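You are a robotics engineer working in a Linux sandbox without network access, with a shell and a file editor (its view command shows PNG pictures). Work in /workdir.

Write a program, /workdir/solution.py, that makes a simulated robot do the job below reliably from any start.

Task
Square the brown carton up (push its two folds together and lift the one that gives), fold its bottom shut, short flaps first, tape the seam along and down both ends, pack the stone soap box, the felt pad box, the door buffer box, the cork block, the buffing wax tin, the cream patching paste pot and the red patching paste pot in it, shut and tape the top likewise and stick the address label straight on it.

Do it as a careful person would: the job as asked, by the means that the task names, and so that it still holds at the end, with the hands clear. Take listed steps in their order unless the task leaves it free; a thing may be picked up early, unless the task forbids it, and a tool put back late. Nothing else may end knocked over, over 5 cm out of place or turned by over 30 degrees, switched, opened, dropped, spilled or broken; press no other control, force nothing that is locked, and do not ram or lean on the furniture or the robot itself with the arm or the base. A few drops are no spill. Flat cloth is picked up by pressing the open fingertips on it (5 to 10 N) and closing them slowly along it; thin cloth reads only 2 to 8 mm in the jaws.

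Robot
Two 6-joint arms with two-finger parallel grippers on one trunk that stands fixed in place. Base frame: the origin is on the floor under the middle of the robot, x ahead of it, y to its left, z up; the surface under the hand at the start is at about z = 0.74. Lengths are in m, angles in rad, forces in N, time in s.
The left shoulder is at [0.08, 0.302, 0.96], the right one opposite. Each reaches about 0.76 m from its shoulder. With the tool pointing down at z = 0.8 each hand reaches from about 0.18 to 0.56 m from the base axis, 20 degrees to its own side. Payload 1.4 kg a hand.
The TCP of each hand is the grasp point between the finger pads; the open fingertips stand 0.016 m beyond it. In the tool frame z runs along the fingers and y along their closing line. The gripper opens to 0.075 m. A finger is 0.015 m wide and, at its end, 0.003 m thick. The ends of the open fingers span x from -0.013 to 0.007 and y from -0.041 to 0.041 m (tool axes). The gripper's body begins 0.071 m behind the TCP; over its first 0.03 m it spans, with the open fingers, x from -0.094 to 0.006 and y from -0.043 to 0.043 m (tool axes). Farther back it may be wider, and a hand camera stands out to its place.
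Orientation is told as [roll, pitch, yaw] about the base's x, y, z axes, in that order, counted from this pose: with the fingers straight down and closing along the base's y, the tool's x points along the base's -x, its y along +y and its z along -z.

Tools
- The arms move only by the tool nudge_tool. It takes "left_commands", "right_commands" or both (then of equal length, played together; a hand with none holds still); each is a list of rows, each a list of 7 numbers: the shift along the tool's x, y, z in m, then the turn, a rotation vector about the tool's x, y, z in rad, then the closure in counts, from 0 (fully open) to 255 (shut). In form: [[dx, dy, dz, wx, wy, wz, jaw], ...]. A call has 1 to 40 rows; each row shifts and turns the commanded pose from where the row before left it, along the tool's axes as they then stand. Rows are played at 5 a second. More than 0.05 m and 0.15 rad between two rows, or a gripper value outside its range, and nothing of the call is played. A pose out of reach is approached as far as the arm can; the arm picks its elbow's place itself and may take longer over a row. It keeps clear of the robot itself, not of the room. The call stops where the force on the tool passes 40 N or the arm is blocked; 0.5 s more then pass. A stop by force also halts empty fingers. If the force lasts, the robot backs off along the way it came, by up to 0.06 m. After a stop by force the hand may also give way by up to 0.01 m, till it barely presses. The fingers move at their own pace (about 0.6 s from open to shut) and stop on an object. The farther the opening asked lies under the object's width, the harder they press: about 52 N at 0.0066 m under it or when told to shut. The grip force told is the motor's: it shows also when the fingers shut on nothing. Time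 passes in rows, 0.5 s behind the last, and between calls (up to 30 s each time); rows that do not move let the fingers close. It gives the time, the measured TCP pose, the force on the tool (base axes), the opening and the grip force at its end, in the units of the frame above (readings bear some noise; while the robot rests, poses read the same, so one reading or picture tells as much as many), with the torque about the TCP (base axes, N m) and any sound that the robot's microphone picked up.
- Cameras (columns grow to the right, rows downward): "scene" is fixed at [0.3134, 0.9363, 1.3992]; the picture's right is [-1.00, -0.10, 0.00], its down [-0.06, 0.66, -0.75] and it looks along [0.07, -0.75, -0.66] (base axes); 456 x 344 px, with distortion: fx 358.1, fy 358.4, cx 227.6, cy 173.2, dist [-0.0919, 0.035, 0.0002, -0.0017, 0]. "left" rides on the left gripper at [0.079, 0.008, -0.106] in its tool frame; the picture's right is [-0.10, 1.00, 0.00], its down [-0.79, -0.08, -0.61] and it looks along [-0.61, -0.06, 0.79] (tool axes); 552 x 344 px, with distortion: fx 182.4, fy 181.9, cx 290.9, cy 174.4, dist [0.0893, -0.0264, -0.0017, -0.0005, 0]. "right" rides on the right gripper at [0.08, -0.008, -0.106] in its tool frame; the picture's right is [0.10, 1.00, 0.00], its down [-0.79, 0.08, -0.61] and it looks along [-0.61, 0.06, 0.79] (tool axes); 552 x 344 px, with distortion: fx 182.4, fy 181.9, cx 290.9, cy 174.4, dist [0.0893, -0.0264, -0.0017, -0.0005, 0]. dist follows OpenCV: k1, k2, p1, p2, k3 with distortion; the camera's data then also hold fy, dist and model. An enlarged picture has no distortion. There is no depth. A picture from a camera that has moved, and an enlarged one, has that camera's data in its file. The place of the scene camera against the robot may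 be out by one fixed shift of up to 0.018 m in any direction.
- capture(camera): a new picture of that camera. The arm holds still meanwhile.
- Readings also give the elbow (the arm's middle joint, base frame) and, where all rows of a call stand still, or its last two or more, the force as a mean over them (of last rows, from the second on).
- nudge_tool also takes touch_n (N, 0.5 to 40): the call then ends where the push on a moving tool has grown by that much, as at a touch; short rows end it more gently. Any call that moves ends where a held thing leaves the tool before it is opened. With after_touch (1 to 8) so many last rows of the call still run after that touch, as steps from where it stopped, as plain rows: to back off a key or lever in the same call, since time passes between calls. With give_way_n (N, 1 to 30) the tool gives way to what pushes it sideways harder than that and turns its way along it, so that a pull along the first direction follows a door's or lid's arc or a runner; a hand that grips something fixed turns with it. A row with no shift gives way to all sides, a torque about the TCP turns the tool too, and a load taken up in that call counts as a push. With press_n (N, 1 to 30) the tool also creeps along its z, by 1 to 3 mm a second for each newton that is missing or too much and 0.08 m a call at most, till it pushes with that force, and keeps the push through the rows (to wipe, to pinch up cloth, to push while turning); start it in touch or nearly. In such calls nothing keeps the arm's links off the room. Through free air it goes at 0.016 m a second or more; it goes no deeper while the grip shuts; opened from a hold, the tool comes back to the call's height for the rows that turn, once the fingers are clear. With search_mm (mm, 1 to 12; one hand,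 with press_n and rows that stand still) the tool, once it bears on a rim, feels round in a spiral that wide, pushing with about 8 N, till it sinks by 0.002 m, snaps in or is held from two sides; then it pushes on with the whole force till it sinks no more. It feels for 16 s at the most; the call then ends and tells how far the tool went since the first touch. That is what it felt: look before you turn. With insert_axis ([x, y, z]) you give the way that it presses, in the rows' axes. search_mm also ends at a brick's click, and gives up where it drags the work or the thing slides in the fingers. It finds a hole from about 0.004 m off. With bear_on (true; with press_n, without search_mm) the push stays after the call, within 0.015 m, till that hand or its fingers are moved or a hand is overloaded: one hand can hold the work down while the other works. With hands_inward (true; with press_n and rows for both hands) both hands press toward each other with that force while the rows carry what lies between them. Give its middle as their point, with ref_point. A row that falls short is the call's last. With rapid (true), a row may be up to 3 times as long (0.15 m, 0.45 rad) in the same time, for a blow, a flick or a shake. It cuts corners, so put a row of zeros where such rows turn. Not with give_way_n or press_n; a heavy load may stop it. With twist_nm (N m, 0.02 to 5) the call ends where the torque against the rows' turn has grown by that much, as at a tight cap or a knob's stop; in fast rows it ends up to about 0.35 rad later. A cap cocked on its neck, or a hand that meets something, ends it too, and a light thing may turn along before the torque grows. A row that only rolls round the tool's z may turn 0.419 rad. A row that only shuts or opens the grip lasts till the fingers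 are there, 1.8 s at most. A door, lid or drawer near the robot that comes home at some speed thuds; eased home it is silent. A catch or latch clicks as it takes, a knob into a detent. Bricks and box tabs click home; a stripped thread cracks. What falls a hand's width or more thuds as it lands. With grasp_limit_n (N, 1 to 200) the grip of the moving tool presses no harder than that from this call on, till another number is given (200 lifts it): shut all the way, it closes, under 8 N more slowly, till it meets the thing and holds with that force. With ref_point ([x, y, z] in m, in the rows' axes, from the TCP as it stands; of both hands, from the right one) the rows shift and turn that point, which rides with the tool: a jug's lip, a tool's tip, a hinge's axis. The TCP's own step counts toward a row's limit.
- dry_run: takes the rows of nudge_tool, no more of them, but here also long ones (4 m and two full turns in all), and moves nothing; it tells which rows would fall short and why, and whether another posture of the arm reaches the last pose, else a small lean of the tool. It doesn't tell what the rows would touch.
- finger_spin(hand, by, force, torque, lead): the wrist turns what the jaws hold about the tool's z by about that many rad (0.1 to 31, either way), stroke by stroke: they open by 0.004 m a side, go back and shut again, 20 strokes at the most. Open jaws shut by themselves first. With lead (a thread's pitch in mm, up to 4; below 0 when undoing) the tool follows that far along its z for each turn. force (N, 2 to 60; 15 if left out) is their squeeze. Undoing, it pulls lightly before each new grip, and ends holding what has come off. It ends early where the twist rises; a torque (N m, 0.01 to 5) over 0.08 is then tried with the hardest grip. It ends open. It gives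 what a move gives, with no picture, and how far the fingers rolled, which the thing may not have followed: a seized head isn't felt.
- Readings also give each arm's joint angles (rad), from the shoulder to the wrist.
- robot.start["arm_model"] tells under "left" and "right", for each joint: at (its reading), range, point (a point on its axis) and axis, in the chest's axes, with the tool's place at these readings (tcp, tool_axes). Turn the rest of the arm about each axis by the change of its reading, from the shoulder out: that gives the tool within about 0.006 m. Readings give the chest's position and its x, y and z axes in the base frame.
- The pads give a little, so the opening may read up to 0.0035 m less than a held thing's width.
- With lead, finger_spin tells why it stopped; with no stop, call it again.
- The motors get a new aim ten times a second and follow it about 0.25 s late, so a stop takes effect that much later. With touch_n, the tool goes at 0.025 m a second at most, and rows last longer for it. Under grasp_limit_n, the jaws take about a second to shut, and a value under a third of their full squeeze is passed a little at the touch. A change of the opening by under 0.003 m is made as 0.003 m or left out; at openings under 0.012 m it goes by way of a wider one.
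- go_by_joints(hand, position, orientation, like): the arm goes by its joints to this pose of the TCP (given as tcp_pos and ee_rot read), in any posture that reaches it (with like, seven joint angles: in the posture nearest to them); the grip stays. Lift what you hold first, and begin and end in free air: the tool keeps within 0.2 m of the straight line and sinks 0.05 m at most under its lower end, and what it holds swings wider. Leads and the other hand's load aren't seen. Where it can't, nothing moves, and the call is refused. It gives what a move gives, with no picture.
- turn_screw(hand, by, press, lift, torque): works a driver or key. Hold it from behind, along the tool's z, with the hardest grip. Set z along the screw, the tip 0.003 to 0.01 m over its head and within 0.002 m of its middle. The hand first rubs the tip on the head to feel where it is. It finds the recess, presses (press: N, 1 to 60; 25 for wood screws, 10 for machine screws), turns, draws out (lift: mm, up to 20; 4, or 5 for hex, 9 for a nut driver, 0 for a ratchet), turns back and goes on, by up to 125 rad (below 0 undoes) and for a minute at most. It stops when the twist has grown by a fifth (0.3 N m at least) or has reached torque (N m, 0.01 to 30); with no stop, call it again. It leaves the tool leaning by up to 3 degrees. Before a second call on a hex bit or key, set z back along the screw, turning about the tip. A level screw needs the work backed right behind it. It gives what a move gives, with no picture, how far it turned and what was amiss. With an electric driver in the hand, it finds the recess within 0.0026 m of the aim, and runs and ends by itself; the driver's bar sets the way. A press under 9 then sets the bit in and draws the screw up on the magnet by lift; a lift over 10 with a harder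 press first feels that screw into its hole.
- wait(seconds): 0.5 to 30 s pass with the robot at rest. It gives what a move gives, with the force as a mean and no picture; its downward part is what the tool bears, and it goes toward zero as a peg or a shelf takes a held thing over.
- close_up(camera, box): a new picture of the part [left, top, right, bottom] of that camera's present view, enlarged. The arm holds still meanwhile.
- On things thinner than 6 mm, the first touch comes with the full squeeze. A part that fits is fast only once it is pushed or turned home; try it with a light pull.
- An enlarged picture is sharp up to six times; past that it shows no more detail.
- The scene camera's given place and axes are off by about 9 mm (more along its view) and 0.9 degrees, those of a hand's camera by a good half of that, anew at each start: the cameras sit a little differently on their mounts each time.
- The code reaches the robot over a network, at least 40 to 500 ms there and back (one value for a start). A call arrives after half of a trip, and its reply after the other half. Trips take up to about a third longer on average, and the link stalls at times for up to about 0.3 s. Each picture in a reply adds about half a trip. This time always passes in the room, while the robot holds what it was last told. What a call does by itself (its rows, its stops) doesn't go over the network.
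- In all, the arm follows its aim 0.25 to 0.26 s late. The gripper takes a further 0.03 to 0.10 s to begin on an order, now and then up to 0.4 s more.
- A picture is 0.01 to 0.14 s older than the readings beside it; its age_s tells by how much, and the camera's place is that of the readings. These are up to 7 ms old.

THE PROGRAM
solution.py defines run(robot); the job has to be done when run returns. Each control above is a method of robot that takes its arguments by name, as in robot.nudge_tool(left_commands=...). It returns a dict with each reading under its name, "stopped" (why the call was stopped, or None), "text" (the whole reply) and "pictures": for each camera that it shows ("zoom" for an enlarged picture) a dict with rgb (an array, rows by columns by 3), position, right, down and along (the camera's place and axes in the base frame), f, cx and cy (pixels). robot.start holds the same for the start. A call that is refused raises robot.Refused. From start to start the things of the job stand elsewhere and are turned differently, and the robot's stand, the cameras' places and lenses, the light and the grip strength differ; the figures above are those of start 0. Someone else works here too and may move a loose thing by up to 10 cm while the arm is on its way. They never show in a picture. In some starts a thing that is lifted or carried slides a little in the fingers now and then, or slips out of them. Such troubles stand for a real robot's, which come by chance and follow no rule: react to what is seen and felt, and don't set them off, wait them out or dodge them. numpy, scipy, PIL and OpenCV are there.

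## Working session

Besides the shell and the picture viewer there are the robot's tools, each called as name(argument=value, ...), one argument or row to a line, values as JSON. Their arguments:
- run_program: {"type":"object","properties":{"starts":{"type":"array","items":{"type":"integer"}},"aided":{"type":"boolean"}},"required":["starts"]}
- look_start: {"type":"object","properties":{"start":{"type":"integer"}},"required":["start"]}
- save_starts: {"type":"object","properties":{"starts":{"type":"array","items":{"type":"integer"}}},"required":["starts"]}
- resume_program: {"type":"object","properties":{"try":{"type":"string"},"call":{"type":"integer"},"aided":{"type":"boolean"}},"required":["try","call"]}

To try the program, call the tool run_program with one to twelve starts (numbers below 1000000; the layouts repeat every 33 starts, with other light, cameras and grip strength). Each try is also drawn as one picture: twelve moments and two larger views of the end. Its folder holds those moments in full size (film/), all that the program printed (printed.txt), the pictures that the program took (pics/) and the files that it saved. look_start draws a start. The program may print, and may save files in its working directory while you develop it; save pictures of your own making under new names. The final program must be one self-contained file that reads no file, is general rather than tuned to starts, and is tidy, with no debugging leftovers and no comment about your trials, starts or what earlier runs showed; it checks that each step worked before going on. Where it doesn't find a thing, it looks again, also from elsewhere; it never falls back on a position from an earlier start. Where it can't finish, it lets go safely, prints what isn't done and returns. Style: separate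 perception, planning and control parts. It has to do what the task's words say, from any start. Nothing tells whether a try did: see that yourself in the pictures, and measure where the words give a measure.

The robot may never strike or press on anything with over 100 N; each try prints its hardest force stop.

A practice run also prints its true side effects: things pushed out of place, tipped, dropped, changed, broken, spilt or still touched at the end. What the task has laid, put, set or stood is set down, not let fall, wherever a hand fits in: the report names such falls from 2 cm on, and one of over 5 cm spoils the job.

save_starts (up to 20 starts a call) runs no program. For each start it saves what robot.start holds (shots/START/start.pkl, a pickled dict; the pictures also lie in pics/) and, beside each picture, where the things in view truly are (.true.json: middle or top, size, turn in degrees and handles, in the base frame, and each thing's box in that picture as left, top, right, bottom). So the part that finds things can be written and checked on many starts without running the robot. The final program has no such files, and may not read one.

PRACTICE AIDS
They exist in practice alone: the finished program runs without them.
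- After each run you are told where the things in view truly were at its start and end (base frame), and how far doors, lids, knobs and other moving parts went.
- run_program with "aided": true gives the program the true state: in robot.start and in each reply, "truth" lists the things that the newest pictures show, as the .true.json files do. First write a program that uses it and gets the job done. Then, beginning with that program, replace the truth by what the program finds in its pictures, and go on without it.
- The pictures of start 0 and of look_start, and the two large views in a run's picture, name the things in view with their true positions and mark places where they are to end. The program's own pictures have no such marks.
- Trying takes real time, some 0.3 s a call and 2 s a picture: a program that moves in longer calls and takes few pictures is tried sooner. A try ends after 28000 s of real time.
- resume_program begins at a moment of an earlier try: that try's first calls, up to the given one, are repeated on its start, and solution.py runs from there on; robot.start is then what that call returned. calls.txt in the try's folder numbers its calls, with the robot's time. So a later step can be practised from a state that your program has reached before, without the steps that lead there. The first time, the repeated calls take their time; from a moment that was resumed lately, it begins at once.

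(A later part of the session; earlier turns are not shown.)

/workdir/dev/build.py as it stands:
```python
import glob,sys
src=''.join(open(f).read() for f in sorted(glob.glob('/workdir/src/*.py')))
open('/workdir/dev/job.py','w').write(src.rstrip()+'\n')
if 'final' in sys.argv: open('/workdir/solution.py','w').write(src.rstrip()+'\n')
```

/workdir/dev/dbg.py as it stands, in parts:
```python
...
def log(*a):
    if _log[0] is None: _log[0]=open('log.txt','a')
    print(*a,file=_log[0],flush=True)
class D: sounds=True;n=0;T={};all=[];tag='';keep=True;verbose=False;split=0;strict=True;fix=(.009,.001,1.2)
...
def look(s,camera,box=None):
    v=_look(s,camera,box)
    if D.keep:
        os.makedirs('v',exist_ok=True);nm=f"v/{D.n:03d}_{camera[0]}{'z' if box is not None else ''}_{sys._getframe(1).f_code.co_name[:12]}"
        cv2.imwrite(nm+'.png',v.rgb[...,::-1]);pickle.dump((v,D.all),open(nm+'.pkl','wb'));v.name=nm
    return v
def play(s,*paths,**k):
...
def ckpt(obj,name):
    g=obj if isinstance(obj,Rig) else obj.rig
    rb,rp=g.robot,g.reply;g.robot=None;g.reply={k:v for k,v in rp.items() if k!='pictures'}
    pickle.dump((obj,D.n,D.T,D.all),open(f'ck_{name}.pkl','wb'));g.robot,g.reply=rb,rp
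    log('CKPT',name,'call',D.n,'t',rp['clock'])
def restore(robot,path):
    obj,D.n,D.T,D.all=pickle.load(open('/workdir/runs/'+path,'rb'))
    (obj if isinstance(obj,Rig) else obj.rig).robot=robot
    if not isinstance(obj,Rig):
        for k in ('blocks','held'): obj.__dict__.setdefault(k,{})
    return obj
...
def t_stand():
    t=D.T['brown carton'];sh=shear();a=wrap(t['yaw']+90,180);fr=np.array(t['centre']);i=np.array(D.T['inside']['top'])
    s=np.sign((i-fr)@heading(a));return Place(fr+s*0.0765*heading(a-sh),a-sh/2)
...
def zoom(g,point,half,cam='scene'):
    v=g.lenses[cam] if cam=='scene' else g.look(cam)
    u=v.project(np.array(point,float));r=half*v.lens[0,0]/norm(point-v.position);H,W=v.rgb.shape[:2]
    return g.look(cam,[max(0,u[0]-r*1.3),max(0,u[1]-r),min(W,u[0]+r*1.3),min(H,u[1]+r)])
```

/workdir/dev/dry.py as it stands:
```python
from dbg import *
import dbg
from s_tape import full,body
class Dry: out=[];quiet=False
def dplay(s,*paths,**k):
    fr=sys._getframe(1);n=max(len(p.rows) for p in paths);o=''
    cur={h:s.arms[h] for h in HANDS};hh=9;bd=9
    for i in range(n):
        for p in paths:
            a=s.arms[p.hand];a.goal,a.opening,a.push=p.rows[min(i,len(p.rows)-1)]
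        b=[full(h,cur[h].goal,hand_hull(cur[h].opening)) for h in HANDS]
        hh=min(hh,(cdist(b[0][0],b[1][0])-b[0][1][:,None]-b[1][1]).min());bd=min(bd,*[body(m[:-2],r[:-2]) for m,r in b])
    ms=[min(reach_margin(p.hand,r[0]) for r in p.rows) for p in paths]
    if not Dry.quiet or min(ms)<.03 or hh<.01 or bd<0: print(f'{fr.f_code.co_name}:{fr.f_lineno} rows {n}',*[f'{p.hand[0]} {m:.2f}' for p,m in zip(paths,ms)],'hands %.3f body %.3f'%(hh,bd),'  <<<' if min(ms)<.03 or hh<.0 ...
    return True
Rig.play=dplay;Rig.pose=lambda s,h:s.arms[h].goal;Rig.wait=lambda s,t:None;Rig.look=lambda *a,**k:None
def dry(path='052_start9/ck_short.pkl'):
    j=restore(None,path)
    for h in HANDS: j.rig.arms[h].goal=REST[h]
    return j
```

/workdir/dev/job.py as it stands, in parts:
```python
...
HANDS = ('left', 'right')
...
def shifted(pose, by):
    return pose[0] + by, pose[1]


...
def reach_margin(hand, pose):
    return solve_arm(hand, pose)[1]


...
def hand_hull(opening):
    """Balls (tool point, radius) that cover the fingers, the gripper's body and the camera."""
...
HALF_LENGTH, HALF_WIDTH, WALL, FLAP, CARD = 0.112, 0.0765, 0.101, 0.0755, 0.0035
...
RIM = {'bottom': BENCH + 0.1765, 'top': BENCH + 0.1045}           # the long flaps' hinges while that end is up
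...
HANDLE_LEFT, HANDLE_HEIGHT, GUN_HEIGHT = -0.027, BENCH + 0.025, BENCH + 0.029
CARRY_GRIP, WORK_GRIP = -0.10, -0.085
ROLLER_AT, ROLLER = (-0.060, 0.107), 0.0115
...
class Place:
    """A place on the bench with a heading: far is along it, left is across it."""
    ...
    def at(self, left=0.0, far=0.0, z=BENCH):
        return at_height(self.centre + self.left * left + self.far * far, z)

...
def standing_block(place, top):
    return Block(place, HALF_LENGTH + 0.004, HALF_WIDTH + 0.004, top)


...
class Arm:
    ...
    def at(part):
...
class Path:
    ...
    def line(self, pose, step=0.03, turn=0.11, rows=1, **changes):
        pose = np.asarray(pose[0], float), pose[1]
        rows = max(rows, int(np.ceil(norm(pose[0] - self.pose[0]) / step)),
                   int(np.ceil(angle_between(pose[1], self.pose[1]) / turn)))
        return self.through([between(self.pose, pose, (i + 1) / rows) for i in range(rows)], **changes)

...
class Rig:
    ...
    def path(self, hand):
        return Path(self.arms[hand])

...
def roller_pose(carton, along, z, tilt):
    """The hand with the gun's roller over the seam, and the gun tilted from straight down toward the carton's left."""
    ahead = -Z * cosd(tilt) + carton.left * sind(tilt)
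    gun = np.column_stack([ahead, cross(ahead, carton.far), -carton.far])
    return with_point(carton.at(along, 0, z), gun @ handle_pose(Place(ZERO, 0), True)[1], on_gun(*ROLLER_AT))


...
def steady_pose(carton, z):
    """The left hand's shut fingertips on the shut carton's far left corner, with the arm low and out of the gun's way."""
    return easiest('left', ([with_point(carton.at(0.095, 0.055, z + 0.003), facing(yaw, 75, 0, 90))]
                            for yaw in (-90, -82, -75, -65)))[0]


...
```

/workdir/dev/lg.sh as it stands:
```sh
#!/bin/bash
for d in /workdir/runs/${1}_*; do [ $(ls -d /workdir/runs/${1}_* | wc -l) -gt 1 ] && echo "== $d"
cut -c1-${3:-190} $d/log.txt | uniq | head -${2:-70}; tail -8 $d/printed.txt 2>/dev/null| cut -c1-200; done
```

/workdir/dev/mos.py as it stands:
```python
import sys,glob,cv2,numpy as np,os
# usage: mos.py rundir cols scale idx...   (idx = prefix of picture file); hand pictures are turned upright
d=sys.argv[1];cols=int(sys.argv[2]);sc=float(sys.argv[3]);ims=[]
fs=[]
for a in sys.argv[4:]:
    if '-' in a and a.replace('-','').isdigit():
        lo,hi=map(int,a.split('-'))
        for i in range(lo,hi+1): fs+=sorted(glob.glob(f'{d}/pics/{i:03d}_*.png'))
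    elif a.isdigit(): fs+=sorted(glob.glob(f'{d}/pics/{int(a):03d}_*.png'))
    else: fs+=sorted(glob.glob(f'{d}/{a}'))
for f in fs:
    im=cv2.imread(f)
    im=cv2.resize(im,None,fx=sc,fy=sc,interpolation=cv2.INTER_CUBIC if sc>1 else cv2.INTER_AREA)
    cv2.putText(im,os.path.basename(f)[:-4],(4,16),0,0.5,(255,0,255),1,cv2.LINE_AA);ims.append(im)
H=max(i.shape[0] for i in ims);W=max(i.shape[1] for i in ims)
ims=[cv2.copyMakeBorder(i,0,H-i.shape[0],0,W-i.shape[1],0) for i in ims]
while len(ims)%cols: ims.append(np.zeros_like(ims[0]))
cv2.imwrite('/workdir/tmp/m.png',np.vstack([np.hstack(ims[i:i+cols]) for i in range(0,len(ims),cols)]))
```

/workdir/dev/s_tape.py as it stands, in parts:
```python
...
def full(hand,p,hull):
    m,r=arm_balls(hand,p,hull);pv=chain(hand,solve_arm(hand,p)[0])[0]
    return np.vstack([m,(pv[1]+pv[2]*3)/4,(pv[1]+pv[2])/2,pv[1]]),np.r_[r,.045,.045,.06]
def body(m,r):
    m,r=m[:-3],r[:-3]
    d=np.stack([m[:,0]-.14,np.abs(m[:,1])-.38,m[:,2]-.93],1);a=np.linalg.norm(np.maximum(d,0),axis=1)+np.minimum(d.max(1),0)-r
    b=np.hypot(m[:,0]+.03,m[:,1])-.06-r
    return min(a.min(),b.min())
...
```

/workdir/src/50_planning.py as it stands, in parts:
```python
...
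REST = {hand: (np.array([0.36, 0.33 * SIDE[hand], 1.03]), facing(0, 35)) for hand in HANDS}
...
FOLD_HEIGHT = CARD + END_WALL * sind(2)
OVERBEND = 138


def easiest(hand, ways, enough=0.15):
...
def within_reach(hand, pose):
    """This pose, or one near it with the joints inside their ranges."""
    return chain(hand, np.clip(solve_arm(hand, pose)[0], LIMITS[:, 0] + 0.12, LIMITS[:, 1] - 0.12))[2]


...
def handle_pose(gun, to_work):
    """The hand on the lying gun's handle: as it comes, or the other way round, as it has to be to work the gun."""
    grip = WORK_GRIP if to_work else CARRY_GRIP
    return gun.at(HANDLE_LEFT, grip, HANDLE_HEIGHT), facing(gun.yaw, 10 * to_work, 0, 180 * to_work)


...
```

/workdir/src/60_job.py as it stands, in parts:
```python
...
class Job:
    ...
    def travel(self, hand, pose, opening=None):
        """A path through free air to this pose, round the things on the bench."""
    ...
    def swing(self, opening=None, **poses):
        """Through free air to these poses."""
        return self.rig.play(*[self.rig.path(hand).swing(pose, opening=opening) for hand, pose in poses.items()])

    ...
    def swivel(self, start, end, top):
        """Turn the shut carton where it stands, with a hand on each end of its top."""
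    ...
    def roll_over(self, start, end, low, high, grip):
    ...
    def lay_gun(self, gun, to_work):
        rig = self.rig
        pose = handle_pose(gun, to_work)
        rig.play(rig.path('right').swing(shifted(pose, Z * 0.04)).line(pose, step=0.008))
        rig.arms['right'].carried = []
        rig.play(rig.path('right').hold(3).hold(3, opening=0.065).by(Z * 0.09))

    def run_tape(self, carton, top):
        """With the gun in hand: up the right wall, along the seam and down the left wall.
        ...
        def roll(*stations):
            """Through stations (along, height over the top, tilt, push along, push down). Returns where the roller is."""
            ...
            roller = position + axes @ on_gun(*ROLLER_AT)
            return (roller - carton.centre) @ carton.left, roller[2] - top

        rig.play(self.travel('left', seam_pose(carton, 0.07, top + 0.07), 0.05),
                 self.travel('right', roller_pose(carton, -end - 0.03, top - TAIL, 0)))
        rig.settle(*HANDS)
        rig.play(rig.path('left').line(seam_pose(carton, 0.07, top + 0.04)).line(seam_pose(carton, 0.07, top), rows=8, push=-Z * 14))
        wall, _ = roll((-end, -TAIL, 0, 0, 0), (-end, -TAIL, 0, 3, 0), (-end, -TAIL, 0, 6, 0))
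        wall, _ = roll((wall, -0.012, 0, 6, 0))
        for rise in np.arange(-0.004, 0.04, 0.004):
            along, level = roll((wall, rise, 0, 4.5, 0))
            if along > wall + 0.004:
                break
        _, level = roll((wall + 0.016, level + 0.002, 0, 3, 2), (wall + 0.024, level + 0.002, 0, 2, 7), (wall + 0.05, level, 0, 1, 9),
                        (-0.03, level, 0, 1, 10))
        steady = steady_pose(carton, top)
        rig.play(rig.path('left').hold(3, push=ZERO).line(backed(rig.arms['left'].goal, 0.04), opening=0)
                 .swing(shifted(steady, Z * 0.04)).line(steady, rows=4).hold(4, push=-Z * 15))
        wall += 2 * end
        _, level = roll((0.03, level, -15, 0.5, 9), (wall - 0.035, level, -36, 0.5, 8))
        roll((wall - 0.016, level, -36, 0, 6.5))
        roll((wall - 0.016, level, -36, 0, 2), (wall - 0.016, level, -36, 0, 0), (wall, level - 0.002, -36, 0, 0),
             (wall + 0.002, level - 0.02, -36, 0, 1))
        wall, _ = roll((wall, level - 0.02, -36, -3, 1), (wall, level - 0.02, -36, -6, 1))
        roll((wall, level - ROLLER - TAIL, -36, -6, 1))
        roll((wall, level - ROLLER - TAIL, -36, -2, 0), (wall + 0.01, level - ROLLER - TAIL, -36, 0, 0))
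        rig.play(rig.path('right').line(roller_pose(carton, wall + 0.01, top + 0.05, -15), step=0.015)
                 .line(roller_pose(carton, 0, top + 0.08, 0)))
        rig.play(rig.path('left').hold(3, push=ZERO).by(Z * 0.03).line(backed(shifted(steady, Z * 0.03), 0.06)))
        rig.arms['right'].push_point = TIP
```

```bash
cd /workdir; dev/lg.sh 069; rm -f tmp/m.png; python3 dev/mos.py runs/069_start9 3 1 'v/*.png'
```

```text
#93 t=192 fold_pair L[494,69,978] e[2,2,-5] F[-1,0,2] w0 R[368,-116,976] e[1,0,-4] F[0,1,3] w0 W=88.6 lbf=92 rbf=92 |[390,-82,866] y-38 t90
#94 t=193 settle L[493,65,980] e[1,-3,-3] F[5,-1,2] w0 R[368,-116,977] e[1,1,-3] F[5,0,2] w0 W=88.6 lbf=92 rbf=92 |[390,-82,866] y-38 t90
#95 t=194 settle L[493,67,978] e[1,-1,-5] F[7,-3,1] w0 R[367,-116,980] e[1,1,0] F[5,-1,1] w0 W=88.6 lbf=92 rbf=92 |[390,-82,866] y-38 t90
#96 t=196 fold_pair L[470,31,984] e[1,0,-8] F[10,3,4] w0 R[396,-79,982] e[3,1,-1] F[-7,-7,-1] w0 W=87.4 bbf=15 fbf=23 lbf=92 rbf=91 |[388,-86,866] y-36 t90
#97 t=198 fold_pair L[461,18,979] e[2,-1,-4] F[9,4,5] w0 R[407,-66,976] e[2,-1,-4] F[-7,-7,2] w0 W=87.4 bbf=31 fbf=40 ftf=3 lbf=92 rbf=91 |[387,-88,866] y-36 t90
#98 t=200 fold_pair L[454,8,969] e[3,-1,-1] F[4,4,7] w0 R[414,-56,963] e[-1,-3,-8] F[-6,-4,3] w0 W=87.4 bbf=48 fbf=58 ftf=3 lbf=92 rbf=91 |[387,-88,866] y-36 t90
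#99 t=202 fold_pair L[436,-6,934] e[-7,-4,-9] F[0,0,7] w0 R[421,-45,938] e[0,-1,-5] F[0,0,7] w0 W=87.4 bbf=90 fbf=84 lbf=92 rbf=91 |[388,-87,866] y-36 t90
#100 t=203 fold_pair L[443,-8,933] e[3,-4,3] F[0,0,8] w0 R[424,-44,932] e[3,1,1] F[0,0,8] w0 W=87.4 bbf=90 fbf=90 lbf=92 rbf=91 |[388,-87,866] y-36 t90
#102 t=211 fold_pair L[457,9,1038] e[3,-3,3] F[-2,0,-3] w0 R[414,-55,1039] e[4,2,5] F[-2,0,-3] w0 W=87.4 bbf=52 fbf=52 lbf=92 rbf=91 |[388,-87,866] y-36 t90
#104 t=214 run L[363,329,1029] e[3,-1,-1] F[-4,-2,-4] w0 R[362,-331,1026] e[2,-1,-4] F[-4,1,-5] w0 W=87.4 bbf=52 fbf=52 lbf=92 rbf=91 |[388,-87,866] y-36 t90
CKPT long call 105 t 213.5
#106 t=216 take_gun R[461,-385,811] e[4,1,1] F[0,0,2] w65 W=87.4 lbf=92 rbf=91 |[388,-87,866] y-36 t90
#107 t=217 settle R[459,-385,811] e[2,0,1] F[1,0,2] w65 W=87.4 lbf=92 rbf=91 |[388,-87,866] y-36 t90
#108 t=218 settle R[457,-386,808] e[0,0,-2] F[2,0,2] w65 W=87.4 lbf=92 rbf=91 |[388,-87,866] y-36 t90
#109 t=221 take_gun R[455,-387,764] e[-2,-1,-1] F[0,1,4] w22 W=87.4 lbf=92 rbf=91 |[388,-87,866] y-36 t90
#110 t=223 take_gun R[453,-386,796] e[-4,-1,-9] F[-1,0,-8] w22 W=87.4 lbf=92 rbf=91 |[388,-87,866] y-36 t90
#111 t=227 lay_gun R[495,-457,767] e[1,-1,2] F[0,0,-1] w22 W=87.4 bbf=52 lbf=92 |[388,-87,866] y-36 t90
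#112 t=230 lay_gun R[494,-457,851] e[0,-1,-4] F[-1,-1,-2] w65 W=87.4 bbf=52 lbf=92 |[388,-87,866] y-36 t90
CKPT turned call 113 t 229.5
#114 t=236 take_gun R[502,-443,806] e[-3,1,-4] F[-2,1,2] w65 W=87.4 bbf=52 lbf=92 |[388,-87,866] y-36 t90
#115 t=237 settle R[503,-443,807] e[-2,1,-3] F[-7,5,1] w65 W=87.4 bbf=52 lbf=92 |[388,-87,866] y-36 t90
#116 t=238 settle R[505,-445,812] e[1,-1,2] F[-9,6,0] w65 W=87.4 bbf=52 lbf=92 |[388,-87,866] y-36 t90
#117 t=241 take_gun R[503,-445,767] e[-1,0,2] F[1,0,4] w22 W=87.4 bbf=52 lbf=92 |[388,-87,866] y-36 t90
#118 t=242 take_gun R[503,-443,796] e[-2,1,-9] F[0,0,-8] w22 W=87.4 bbf=52 lbf=92 |[388,-87,866] y-36 t90
#119 t=249 run R[635,-177,1137] e[-2,-2,-2] F[-12,1,-10] w22 W=87.4 bbf=52 fbf=52 lbf=92 rbf=91 |[388,-87,866] y-36 t90
CKPT gun call 120 t 248.7
#121 t=251 run_tape L[371,13,998] e[-2,-7,-4] F[-5,5,-3] w51 R[588,-137,1044] e[0,0,-11] F[9,0,-3] w22 W=87.4 bbf=52 fbf=52 lbf=92 rbf=91 |[388,-87,866] y-36 t90
#122 t=252 settle L[370,15,999] e[-3,-5,-3] F[-1,0,-4] w51 R[588,-138,1052] e[0,0,-3] F[1,1,-8] w22 W=87.4 bbf=52 fbf=52 lbf=92 rbf=91 |[388,-87,866] y-36 t90
#123 t=253 settle L[373,20,1000] e[0,1,-2] F[6,-6,2] w51 R[588,-138,1053] e[0,0,-2] F[2,0,-8] w22 W=87.4 bbf=52 fbf=52 lbf=92 rbf=91 |[388,-87,866] y-36 t90
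#124 t=256 run_tape L[374,23,939] e[1,3,7] F[-2,1,20] w50 W=87.4 bbf=90 fbf=90 lbf=92 rbf=91 |[388,-86,866] y-36 t90
    #125 heard rip
#125 t=258 roll -120 -1 -54 R[561,-119,1056] e[-3,1,0] F[9,-4,-4] w22 W=87.4 bbf=90 fbf=90 lbf=92 rbf=91 |[388,-87,866] y-36 t90
    #126 heard rip
#126 t=260 roll -119 -4 -16 R[560,-120,1094] e[0,-4,-4] F[5,-5,-9] w22 W=87.4 bbf=90 fbf=90 lbf=92 rbf=91 |[388,-87,866] y-36 t90
#127 t=261 roll -120 -3 -10 R[561,-119,1100] e[2,-4,-6] F[3,-4,-9] w22 W=87.4 bbf=90 fbf=90 lbf=92 rbf=91 |[388,-87,866] y-36 t90
    #128 heard rip
#128 t=263 roll -73 0 9 R[541,-98,1115] e[-19,19,4] F[1,0,-5] w22 W=87.4 bbf=90 fbf=90 lbf=92 rbf=91 |[388,-87,866] y-36 t90
    #129 heard rip, rip
#129 t=266 roll -30 -2 12 R[487,-65,1122] e[-1,-3,3] F[6,-1,7] w22 W=87.4 bbf=90 fbf=90 lbf=92 rbf=91 |[388,-87,866] y-36 t90
#130 t=272 run_tape L[395,92,923] e[2,3,-2] F[1,-1,16] w0 W=87.4 bbf=90 fbf=90 lbf=92 rbf=91 |[388,-86,866] y-36 t90
    #131 heard rip, rip, rip, rip
#131 t=279 roll 92 -2 12 R[294,83,1104] e[2,-3,-1] F[0,-4,4] w22 W=87.4 bbf=90 fbf=90 lbf=92 rbf=91 |[388,-86,866] y-36 t90
    #132 heard rip
#132 t=280 roll 107 -5 11 R[280,92,1103] e[3,-6,-3] F[0,-5,-1] w22 W=87.4 bbf=90 fbf=90 lbf=92 rbf=91 |[388,-86,866] y-36 t90
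#133 t=283 roll 132 -6 -10 R[263,105,1083] e[0,-4,-3] F[0,1,-1] w22 W=87.4 bbf=90 fbf=90 lbf=92 rbf=91 |[388,-86,867] y-36 t90
    #134 heard rip
#134 t=284 roll 123 -6 -11 R[269,101,1081] e[5,-6,-4] F[-4,8,-1] w22 W=87.4 bbf=90 fbf=90 lbf=92 rbf=91 |[389,-86,866] y-36 t90
    #135 heard rip, snap
#135 t=286 roll 120 12 -26 R[273,100,1066] e[2,-2,29] F[-8,3,4] w22 W=87.4 bbf=90 fbf=90 lbf=92 rbf=91 |[389,-86,866] y-36 t90
#136 t=288 roll 128 12 -30 R[267,105,1063] e[4,-3,25] F[0,-6,-3] w22 W=87.4 bbf=90 fbf=90 lbf=92 rbf=91 |[389,-86,866] y-36 t90
#137 t=292 run_tape R[465,-50,1195] e[1,-6,5] F[-6,-3,-11] w22 W=87.4 bbf=90 fbf=90 lbf=92 rbf=91 |[389,-86,867] y-36 t90
#138 t=294 run_tape L[395,152,970] e[2,4,-1] F[-6,-4,0] w0 W=87.4 bbf=90 fbf=90 lbf=92 rbf=91 |[389,-86,866] y-36 t90
CKPT taped call 140 t 294.0
#141 t=296 run R[596,-147,1193] e[-1,-3,5] F[-10,0,-12] w22 W=87.4 bbf=90 fbf=90 lbf=92 |[389,-86,866] y-36 t90
#142 t=301 run R[425,-445,910] e[1,-1,5] F[-7,5,-5] w22 W=87.4 bbf=90 fbf=90 lbf=92 |[389,-86,866] y-36 t90
#143 t=304 lay_gun R[512,-446,776] e[8,-2,11] F[0,-1,0] w22 W=87.4 bbf=90 lbf=92 |[389,-86,866] y-36 t90
#144 t=307 lay_gun R[508,-446,860] e[4,-3,5] F[-1,0,-2] w65 W=87.4 bbf=90 lbf=92 |[389,-86,866] y-36 t90
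#145 t=311 run L[359,331,1031] e[-1,1,1] F[4,1,3] w0 R[360,-331,1038] e[1,-1,9] F[3,0,2] w65 W=87.4 fbf=90 lbf=92 rbf=91 |[389,-86,866] y-36 t90
CKPT laid call 146 t 311.1
```

View /workdir/tmp/m.png

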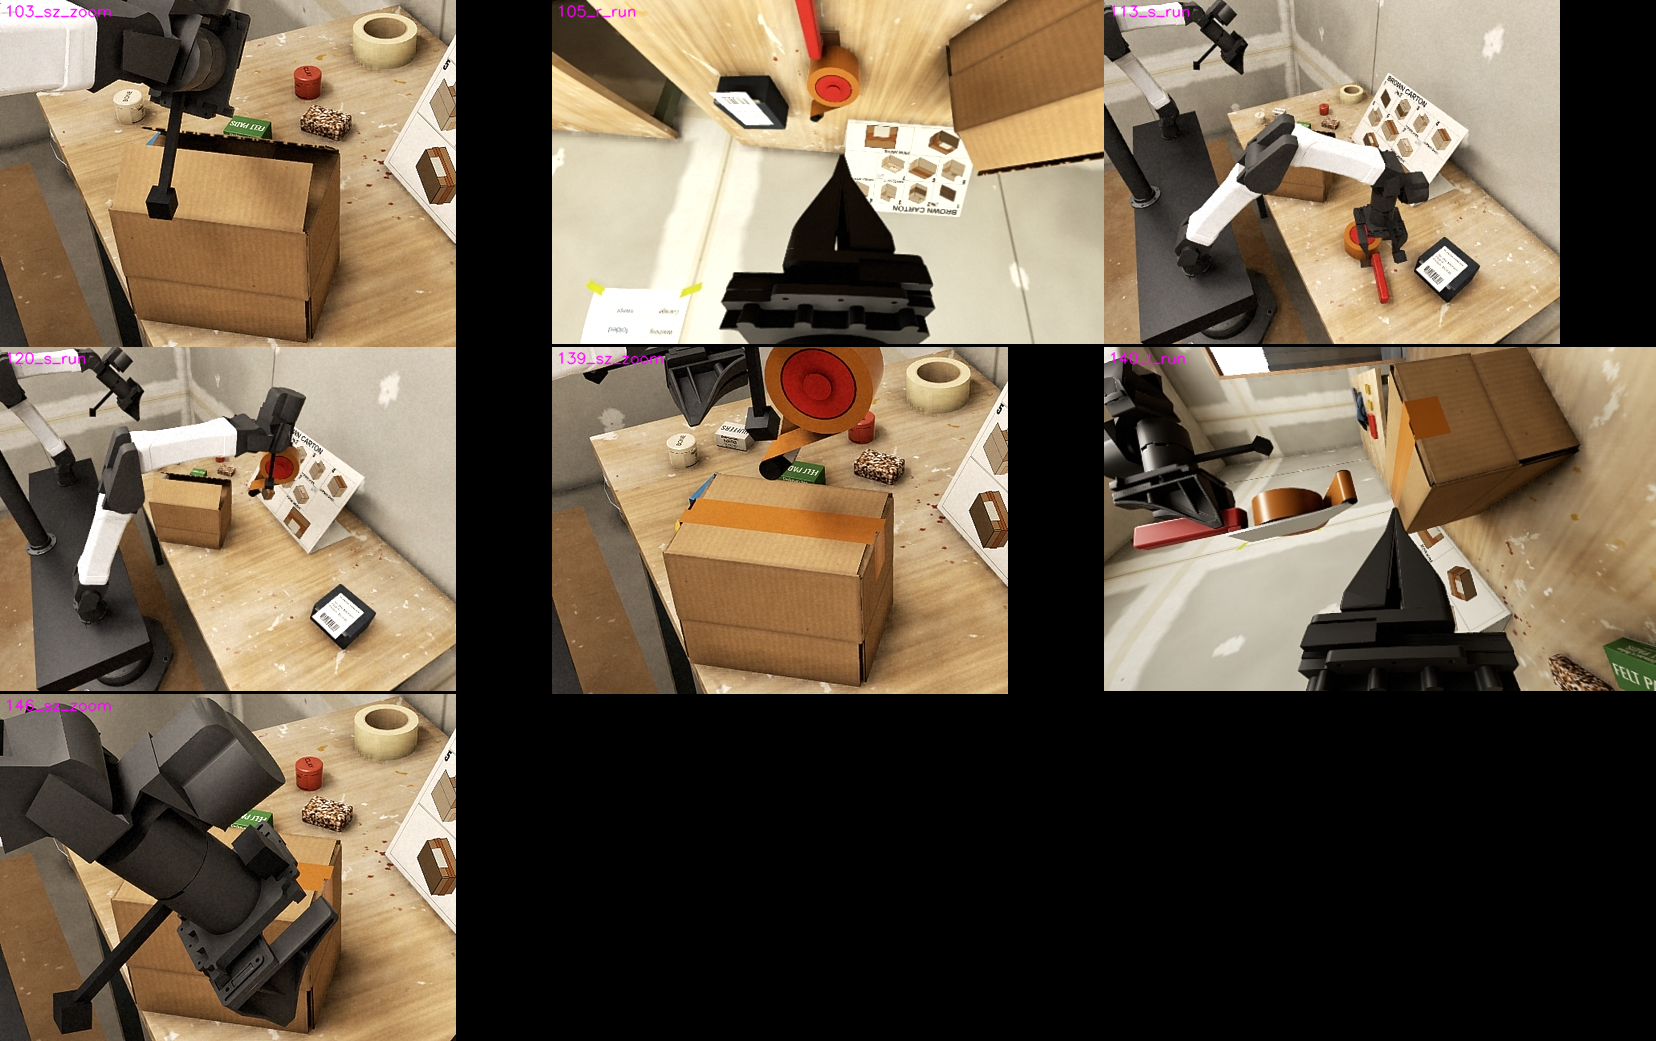

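```bash
cd /workdir/dev; cat s_tape.py | head -40; cat > s_t5.py <<'E'
from dry import *
from s_tape import full,body
for top in (RIM['bottom'],RIM['top']):
  for c in (Place([.44,-.03],52),Place([.47,-.03],52),Place([.44,-.05],52),Place([.44,-.03],58),Place([.42,-.03],52),Place([.47,-.05],45)):
    L=full('left',steady_pose(c,top),hand_hull(0));o=''
    for tilt in (-36,-42,-48):
        m=9;hh=9;bd=9
        for al,z in ((.09,.012),(.13,.012),(.13,-.02),(.125,-.06)):
            p=roller_pose(c,al,top+z,tilt);R=full('right',p,hand_hull(.022));m=min(m,reach_margin('right',p))
            hh=min(hh,(cdist(L[0],R[0])-L[1][:,None]-R[1]).min());bd=min(bd,body(R[0][:-2],R[1][:-2]))
        o+=' | %d m%.2f h%.3f b%.3f'%(tilt,m,hh,bd)
    m=min(reach_margin('right',roller_pose(c,al,top+z,0)) for al,z in((-.155,-.055),(-.125,.02)))
    print(round(top,3),c.centre[:2],c.yaw,'start %.2f'%m,o)
E
python3 s_t5.py
```

```text
from dbg import *
def hpose(gun,rev,gam):
    grip=-0.085 if rev else -0.10
    return gun.at(HANDLE_LEFT,grip,HANDLE_HEIGHT),facing(gun.yaw,gam,0,180*rev)
def gun_frame(c,al,z,t):
    ahead=-Z*cosd(t)+c.left*sind(t);up=-c.far;left=cross(up,ahead)
    Rg=np.column_stack([ahead,left,up]);o=c.at(al,0,z)-Rg@[ROLLER_AT[1],ROLLER_AT[0],0]
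    return o,Rg
def rpose(c,al,z,t,rev,gam):
    o,Rg=gun_frame(c,al,z,t);p,R=hpose(Place(ZERO,0),rev,gam)
    return o+Rg@(p-Z*GUN_HEIGHT),Rg@R
GB=np.array([(0,0,0,.058),(-.08,-.027,0,.02),(-.11,-.027,0,.02),(-.14,-.027,0,.02),(-.175,-.027,0,.02),(.107,-.06,.015,.016),(.107,-.06,-.015,.016),(.07,-.045,0,.03)])
def full(hand,p,hull):
    m,r=arm_balls(hand,p,hull);pv=chain(hand,solve_arm(hand,p)[0])[0]
    return np.vstack([m,(pv[1]+pv[2]*3)/4,(pv[1]+pv[2])/2,pv[1]]),np.r_[r,.045,.045,.06]
def body(m,r):
    m,r=m[:-3],r[:-3]
    d=np.stack([m[:,0]-.14,np.abs(m[:,1])-.38,m[:,2]-.93],1);a=np.linalg.norm(np.maximum(d,0),axis=1)+np.minimum(d.max(1),0)-r
    b=np.hypot(m[:,0]+.03,m[:,1])-.06-r
    return min(a.min(),b.min())
H22=hand_hull(.022)
def path(top): 
    h=.114+.0115
    return [(-h,top-.055,0),(-h,top,0),(-.05,top+.011,-5),(.05,top+.011,-25),(.11,top+.011,-42),(h,top-.055,-42)]
if __name__=='__main__':
  for rev,gam in((1,0),(1,-20),(1,15),(0,0),(0,20),(0,35),(0,50)):
    print('rev',rev,'gam',gam)
    for a in (15,30,45,60,75,90,105):
        row=[]
        for cx in (.42,.47,.52):
            for cy in (-.2,-.1,0,.1):
                c=Place([cx,cy],a);ms=[];bs=[]
                for top in (.918,.846):
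                    for w in path(top):
                        p=rpose(c,*w,rev,gam);ms.append(reach_margin('right',p));bs.append(body(*full('right',p,H22)))
                row.append('  .  ' if min(ms)<0 else '%2d/%-2d'%(min(ms)*100,max(-9,min(bs)*100)))
            row.append('|')
        print('%4d'%a,*row)
0.916 [ 0.44 -0.03] 52.0 start 0.72  | -36 m0.75 h0.092 b0.060 | -42 m0.76 h0.083 b0.043 | -48 m0.76 h0.077 b0.026
0.916 [ 0.47 -0.03] 52.0 start 0.72  | -36 m0.79 h0.092 b0.082 | -42 m0.79 h0.083 b0.065 | -48 m0.79 h0.077 b0.049
0.916 [ 0.44 -0.05] 52.0 start 0.68  | -36 m0.68 h0.092 b0.068 | -42 m0.68 h0.083 b0.049 | -48 m0.68 h0.077 b0.032
0.916 [ 0.44 -0.03] 58.0 start 0.63  | -36 m0.64 h0.104 b0.066 | -42 m0.63 h0.097 b0.045 | -48 m0.62 h0.092 b0.026
0.916 [ 0.42 -0.03] 52.0 start 0.73  | -36 m0.74 h0.092 b0.046 | -42 m0.74 h0.083 b0.028 | -48 m0.75 h0.077 b0.011
0.916 [ 0.47 -0.05] 45.0 start 0.79  | -36 m0.86 h0.079 b0.084 | -42 m0.87 h0.068 b0.069 | -48 m0.82 h0.060 b0.055
0.845 [ 0.44 -0.03] 52.0 start 0.72  | -36 m0.61 h0.092 b0.043 | -42 m0.55 h0.083 b0.028 | -48 m0.48 h0.077 b0.010
0.845 [ 0.47 -0.03] 52.0 start 0.72  | -36 m0.61 h0.092 b0.050 | -42 m0.55 h0.083 b0.030 | -48 m0.47 h0.077 b0.011
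0.845 [ 0.44 -0.05] 52.0 start 0.68  | -36 m0.54 h0.092 b0.043 | -42 m0.52 h0.083 b0.028 | -48 m0.44 h0.077 b0.010
0.845 [ 0.44 -0.03] 58.0 start 0.63  | -36 m0.49 h0.104 b0.043 | -42 m0.49 h0.097 b0.025 | -48 m0.40 h0.092 b0.008
0.845 [ 0.42 -0.03] 52.0 start 0.73  | -36 m0.60 h0.092 b0.035 | -42 m0.55 h0.083 b0.016 | -48 m0.48 h0.077 b-0.001
0.845 [ 0.47 -0.05] 45.0 start 0.79  | -36 m0.65 h0.079 b0.053 | -42 m0.59 h0.068 b0.033 | -48 m0.53 h0.060 b0.012
```

```bash
cd /workdir; python3 - <<'E'
p='src/60_job.py';s=open(p).read()
a=s.index("        wall, _ = roll((wall, -0.012, 0, 6, 0))");b=s.index("        steady = steady_pose(carton, top)")
s=s[:a]+"""        wall, _ = roll((wall, -0.014, 0, 6, 0), (wall, -0.008, 0, 3, 0), (wall, -0.004, 0, 0.5, 0))
        _, level = roll((wall, 0.014, 0, 0, 0), (wall + 0.02, 0.015, 0, 0, 0), (wall + 0.02, ROLLER, 0, 0, 4),
                        (wall + 0.022, ROLLER, 0, 0.5, 8))
        _, level = roll((wall + 0.05, level, 0, 1, 9), (-0.03, level, 0, 1, 10))
"""+s[b:]
a=s.index("        _, level = roll((0.03, level, -15");b=s.index("        rig.play(rig.path('right').line(roller_pose(carton, wall + 0.01")
s=s[:a]+s[a:b].replace('-36','FAR_TILT').replace('-15','-18')+s[b:]
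open(p,'w').write(s)
p='src/50_planning.py';s=open(p).read()
s=s.replace("OVERBEND = 138\n","OVERBEND = 138\nFAR_TILT = -44                    # the gun's tilt that keeps its blade off the wall that the tape ends on\n")
open(p,'w').write(s)
E
cat > solution.py <<'E'
import sys; sys.path.insert(0,'/workdir/dev')
from dbg import *
def run(robot):
    j=restore(robot,'069_start9/ck_gun.pkl');g=rig=j.rig
    D.verbose=True
    c=t_stand();gun=Place([.505,-.445],70);gun=Place(gun.at(-HANDLE_LEFT,-WORK_GRIP),70)
    j.run_tape(c,RIM['bottom']+CARD/2);zoom(g,c.at(0,0,.93),.2);g.look('left');ckpt(j,'taped')
    g.play(g.path('right').swing(roller_pose(c,-0.15,1.0,5)))
    g.play(g.path('right').swing(within_reach('right',shifted(handle_pose(gun,True),[-0.08,0,0.14]))))
    j.lay_gun(gun,True)
    j.blocks['carton']=standing_block(c,.92)
    g.play(*[j.travel(h,REST[h]) for h in HANDS]);g.look('scene');ckpt(j,'laid')
    j.swivel(t_stand(),Place([.43,0],0),.918);g.look('scene');ckpt(j,'swiv')
    f=t_stand();log(f.centre,f.yaw)
    D.split=8
    j.roll_over(f,Place([.48,0],0),(-.078,-.126),(.078,.054),np.array([0,-.005]));g.look('scene');ckpt(j,'t2')
    log(D.T['brown carton'],D.T['inside'])
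E
python3 dev/build.py
```

```text
(no output)
```

resume_program(
  try="runs/069_start9",
  call=120,
  aided=true,
)

```text
start 9: the program crashed; ended at 322 s after 30 calls; force stops 0; side effects: none; picture: runs/070_start9/film.png
truly, at the start (base frame, m): brown carton middle [0.498, -0.03, 0.742], turned -98.0 degrees; stone soap box middle [0.429, 0.272, 0.754], turned -140.0 degrees; brown carton inside top [0.454, -0.024, 0.818], turned -98.0 degrees; felt pad box middle [0.559, 0.254, 0.756], turned 136.0 degrees; door buffer box middle [0.51, 0.42, 0.752], turned 135.0 degrees; cork block middle [0.682, 0.232, 0.753], turned 36.0 degrees; buffing wax tin middle [0.374, 0.162, 0.755], turned 38.0 degrees; patching paste pot middle [0.417, 0.404, 0.76], turned 57.0 degrees; patching paste pot middle [0.702, 0.341, 0.76], turned -101.0 degrees; address label middle [0.611, -0.557, 0.815], turned -79.0 degrees; brown carton front bottom flap middle [0.41, -0.018, 0.742], turned to 0.0 degrees (shut 90.0, open 0.0); brown carton back bottom flap middle [0.389, -0.166, 0.751], turned to 0.0 degrees (shut 90.0, open 0.0); brown carton left bottom flap middle [0.419, 0.016, 0.748], turned to 0.0 degrees (shut 90.0, open 0.0); brown carton back wall middle [0.477, -0.179, 0.751], turned to 178.0 degrees (shut 90.0, open 0.0); brown carton left wall middle [0.503, 0.005, 0.748], turned to 2.0 degrees (shut 90.0, open 0.0); brown carton right wall middle [0.472, -0.214, 0.744], turned to 2.0 degrees (shut 90.0, open 0.0)
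truly, at the end (base frame, m): brown carton middle [0.347, -0.045, 0.866], turned -70.0 degrees; stone soap box middle [0.429, 0.272, 0.754], turned -140.0 degrees; brown carton inside top [0.419, -0.019, 0.911], turned -70.0 degrees; felt pad box middle [0.559, 0.254, 0.756], turned 136.0 degrees; door buffer box middle [0.51, 0.42, 0.752], turned 135.0 degrees; cork block middle [0.682, 0.232, 0.753], turned 36.0 degrees; buffing wax tin middle [0.372, 0.201, 0.755], turned 35.0 degrees; patching paste pot middle [0.417, 0.404, 0.76], turned 57.0 degrees; patching paste pot middle [0.702, 0.341, 0.76], turned -101.0 degrees; address label middle [0.611, -0.557, 0.815], turned -79.0 degrees; brown carton left bottom flap middle [0.393, 0.047, 0.912], turned to 91.9 degrees (shut 90.0, open 0.0); brown carton right bottom flap middle [0.446, -0.091, 0.912], turned to 91.4 degrees (shut 90.0, open 0.0); brown carton front bottom flap middle [0.383, -0.032, 0.917], turned to 90.4 degrees (shut 90.0, open 0.0); brown carton left wall middle [0.382, 0.083, 0.866], turned to 87.4 degrees (shut 90.0, open 0.0); brown carton back bottom flap middle [0.457, -0.012, 0.917], turned to 90.3 degrees (shut 90.0, open 0.0); brown carton right wall middle [0.458, -0.127, 0.866], turned to 87.4 degrees (shut 90.0, open 0.0)
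truly, parts that move: brown carton front bottom flap turns from 90 (shut) to 0 (open) degrees: 0 at the start, 0 to 90.4 on the way, 90.4 at the end; brown carton back bottom flap turns from 90 (shut) to 0 (open) degrees: 0 at the start, 0 to 90.3 on the way, 90.3 at the end; brown carton left bottom flap turns from 90 (shut) to 0 (open) degrees: 0 at the start, 0 to 91.9 on the way, 91.9 at the end; brown carton back wall turns from 90 (shut) to 0 (open) degrees: 178 at the start, 91.2 to 178 on the way, 92.6 at the end; brown carton left wall turns from 90 (shut) to 0 (open) degrees: 2 at the start, 2 to 87.4 on the way, 87.4 at the end; brown carton right wall turns from 90 (shut) to 0 (open) degrees: 2 at the start, 2 to 88.8 on the way, 87.4 at the end; brown carton right bottom flap turns from 90 (shut) to 0 (open) degrees: 91.5 at the start, 91.4 to 91.5 on the way, 91.4 at the end; brown carton front top flap turns from 90 (shut) to 0 (open) degrees: 0.7 at the start, 0.6 to 3 on the way, 1 at the end
Traceback (most recent call last):
  File "solution.py", line 16, in run
    j.roll_over(f,Place([.48,0],0),(-.078,-.126),(.078,.054),np.array([0,-.005]));g.look('scene');ckpt(j,'t2')
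    ~~~~~~~~~~~^^^^^^^^^^^^^^^^^^^^^^^^^^^^^^^^^^^^^^^^^^^^^^^^^^^^^^^^^^^^^^^^^^
  File "/workdir/dev/job.py", line 1075, in roll_over
    rig.play(*[self.travel(hand, shifted(ways[hand][0], outward[hand] * 0.04 + Z * 0.03), 0.055) for hand in HANDS])
    ~~~~~~~~^^^^^^^^^^^^^^^^^^^^^^^^^^^^^^^^^^^^^^^^^^^^^^^^^^^^^^^^^^^^^^^^^^^^^^^^^^^^^^^^^^^^^^^^^^^^^^^^^^^^^^^^
  File "/workdir/dev/dbg.py", line 35, in play
    if m<-0.1 and D.strict: raise Exception('margin')
                            ^^^^^^^^^^^^^^^^^^^^^^^^^
Exception: margin
```

```bash
cd /workdir; dev/lg.sh 070 | sed 's/W=87.[0-9] //; s/lbf=9[0-9] //; s/rbf=9[0-9] //'; rm -f tmp/m.png; python3 dev/mos.py runs/070_start9 3 1 'v/*.png'
```

```text
#121 t=251 run_tape L[371,13,998] e[-2,-7,-4] F[-5,5,-4] w51 R[588,-137,1045] e[0,0,-11] F[8,2,-3] w22 bbf=52 fbf=52 |[388,-87,866] y-36 t90
#122 t=252 settle L[371,16,999] e[-3,-4,-3] F[-1,0,-3] w51 R[588,-138,1051] e[0,0,-5] F[6,0,-4] w22 bbf=52 fbf=52 |[388,-87,866] y-36 t90
#123 t=253 settle L[373,19,1000] e[0,-1,-2] F[2,-2,-2] w51 R[588,-137,1052] e[0,0,-4] F[6,0,-4] w22 bbf=52 fbf=52 |[388,-87,866] y-36 t90
#124 t=256 run_tape L[374,22,939] e[1,2,7] F[-3,1,20] w50 bbf=90 fbf=90 |[388,-86,866] y-36 t90
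    #125 heard rip
#125 t=258 roll -120 -0 -52 R[562,-119,1057] e[-3,1,2] F[12,-4,-4] w22 bbf=90 fbf=90 |[388,-87,866] y-36 t90
    #126 heard rip
#126 t=261 roll -120 2 -3 R[560,-116,1107] e[0,1,1] F[0,0,-8] w22 bbf=90 fbf=90 |[388,-87,866] y-36 t90
    #127 heard rip
#127 t=263 roll -99 -2 10 R[542,-105,1121] e[-1,-2,-1] F[6,-1,6] w22 bbf=90 fbf=90 |[388,-87,866] y-36 t90
    #128 heard rip, rip
#128 t=266 roll -35 -2 12 R[488,-66,1123] e[0,-4,2] F[5,0,9] w22 bbf=90 fbf=90 |[388,-87,866] y-36 t90
#129 t=271 run_tape L[396,91,923] e[3,2,-3] F[1,-1,17] w0 bbf=90 fbf=90 |[389,-86,866] y-36 t90
    #130 heard rip, rip, rip, rip, rip
#130 t=279 roll 91 -3 12 R[275,96,1090] e[0,-4,-1] F[0,-4,2] w22 bbf=90 fbf=90 |[388,-86,866] y-36 t90
    #131 heard rip
#131 t=281 roll 107 -5 11 R[262,105,1089] e[3,-6,-2] F[0,-6,-1] w22 bbf=90 fbf=90 |[388,-86,867] y-36 t90
#132 t=283 roll 131 -4 -10 R[245,118,1070] e[0,-4,-1] F[0,0,0] w22 bbf=90 fbf=90 |[388,-86,867] y-36 t90
    #133 heard rip
#133 t=284 roll 123 -5 -10 R[250,115,1069] e[4,-6,-2] F[-4,6,-2] w22 bbf=90 fbf=90 |[389,-86,866] y-36 t90
    #134 heard rip
#134 t=286 roll 106 -12 -56 R[259,105,1020] e[7,-12,-5] F[-6,2,0] w22 bbf=90 fbf=90 |[429,-86,866] y-25 t90
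#135 t=288 roll 129 -5 -53 R[244,117,1025] e[0,-5,1] F[-1,-6,-4] w22 bbf=90 fbf=90 |[429,-86,867] y-25 t90
    #136 heard snap
#136 t=292 run_tape R[465,-49,1193] e[1,-5,3] F[-6,-3,-10] w22 bbf=90 fbf=90 |[429,-86,867] y-25 t90
#137 t=294 run_tape L[394,152,969] e[2,5,-2] F[-6,-4,1] w0 bbf=90 fbf=90 |[429,-86,866] y-25 t90
CKPT taped call 139 t 294.5
#140 t=297 run R[595,-150,1196] e[-2,-6,7] F[-11,0,-10] w22 bbf=90 fbf=90 |[429,-86,866] y-25 t90
#141 t=302 run R[428,-447,910] e[3,-3,5] F[-5,4,-6] w22 bbf=90 fbf=90 |[429,-86,866] y-25 t90
#142 t=305 lay_gun R[513,-450,777] e[8,-5,12] F[0,0,-1] w22 bbf=90 |[429,-86,866] y-25 t90
#143 t=308 lay_gun R[511,-448,861] e[6,-3,6] F[-1,-1,-3] w65 bbf=90 |[429,-86,866] y-25 t90
#144 t=312 run L[358,333,1033] e[-2,3,3] F[3,2,3] w0 R[363,-333,1039] e[4,-3,9] F[1,-1,3] w65 fbf=90 |[429,-86,866] y-25 t90
CKPT laid call 145 t 311.6
  !! margin right -0.1 [27. 62. 14. 82. 91.  1.]
#146 t=314 swivel L[379,25,962] e[-1,-1,-1] F[-7,5,-3] w0 R[536,-62,961] e[-4,-1,-2] F[0,0,-1] w0 bbf=90 fbf=90 |[429,-86,866] y-25 t90
  !! margin right -0.1 [27. 62. 14. 82. 91.  1.]
#147 t=316 settle R[526,-67,949] e[-14,-7,-14] F[4,3,-1] w0 bbf=90 fbf=90 |[429,-86,866] y-25 t90
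  !! margin right -0.1 [27. 62. 14. 82. 91.  1.]
#148 t=317 settle R[539,-60,975] e[0,1,12] F[1,0,1] w0 bbf=90 fbf=90 |[429,-86,866] y-25 t90
  !! margin right -0.05 [27. 63. 14. 81. 91.  1.]
#149 t=322 swivel L[426,94,981] e[-1,-1,-2] F[-4,2,-4] w0 R[435,-92,998] e[11,0,15] F[-1,-1,-4] w0 bbf=90 fbf=90 |[357,-37,866] y-69 t90
CKPT swiv call 150 t 322.0
[ 0.4294 -0.0123  0.74  ] 19.900000000000006
  !! margin left -0.18 [ -2.  43. 155. -98.  32. 101.]
    ~~~~~~~~~~~^^^^^^^^^^^^^^^^^^^^^^^^^^^^^^^^^^^^^^^^^^^^^^^^^^^^^^^^^^^^^^^^^^
  File "/workdir/dev/job.py", line 1075, in roll_over
    rig.play(*[self.travel(hand, shifted(ways[hand][0], outward[hand] * 0.04 + Z * 0.03), 0.055) for hand in HANDS])
    ~~~~~~~~^^^^^^^^^^^^^^^^^^^^^^^^^^^^^^^^^^^^^^^^^^^^^^^^^^^^^^^^^^^^^^^^^^^^^^^^^^^^^^^^^^^^^^^^^^^^^^^^^^^^^^^^
  File "/workdir/dev/dbg.py", line 35, in play
    if m<-0.1 and D.strict: raise Exception('margin')
                            ^^^^^^^^^^^^^^^^^^^^^^^^^
Exception: margin
```

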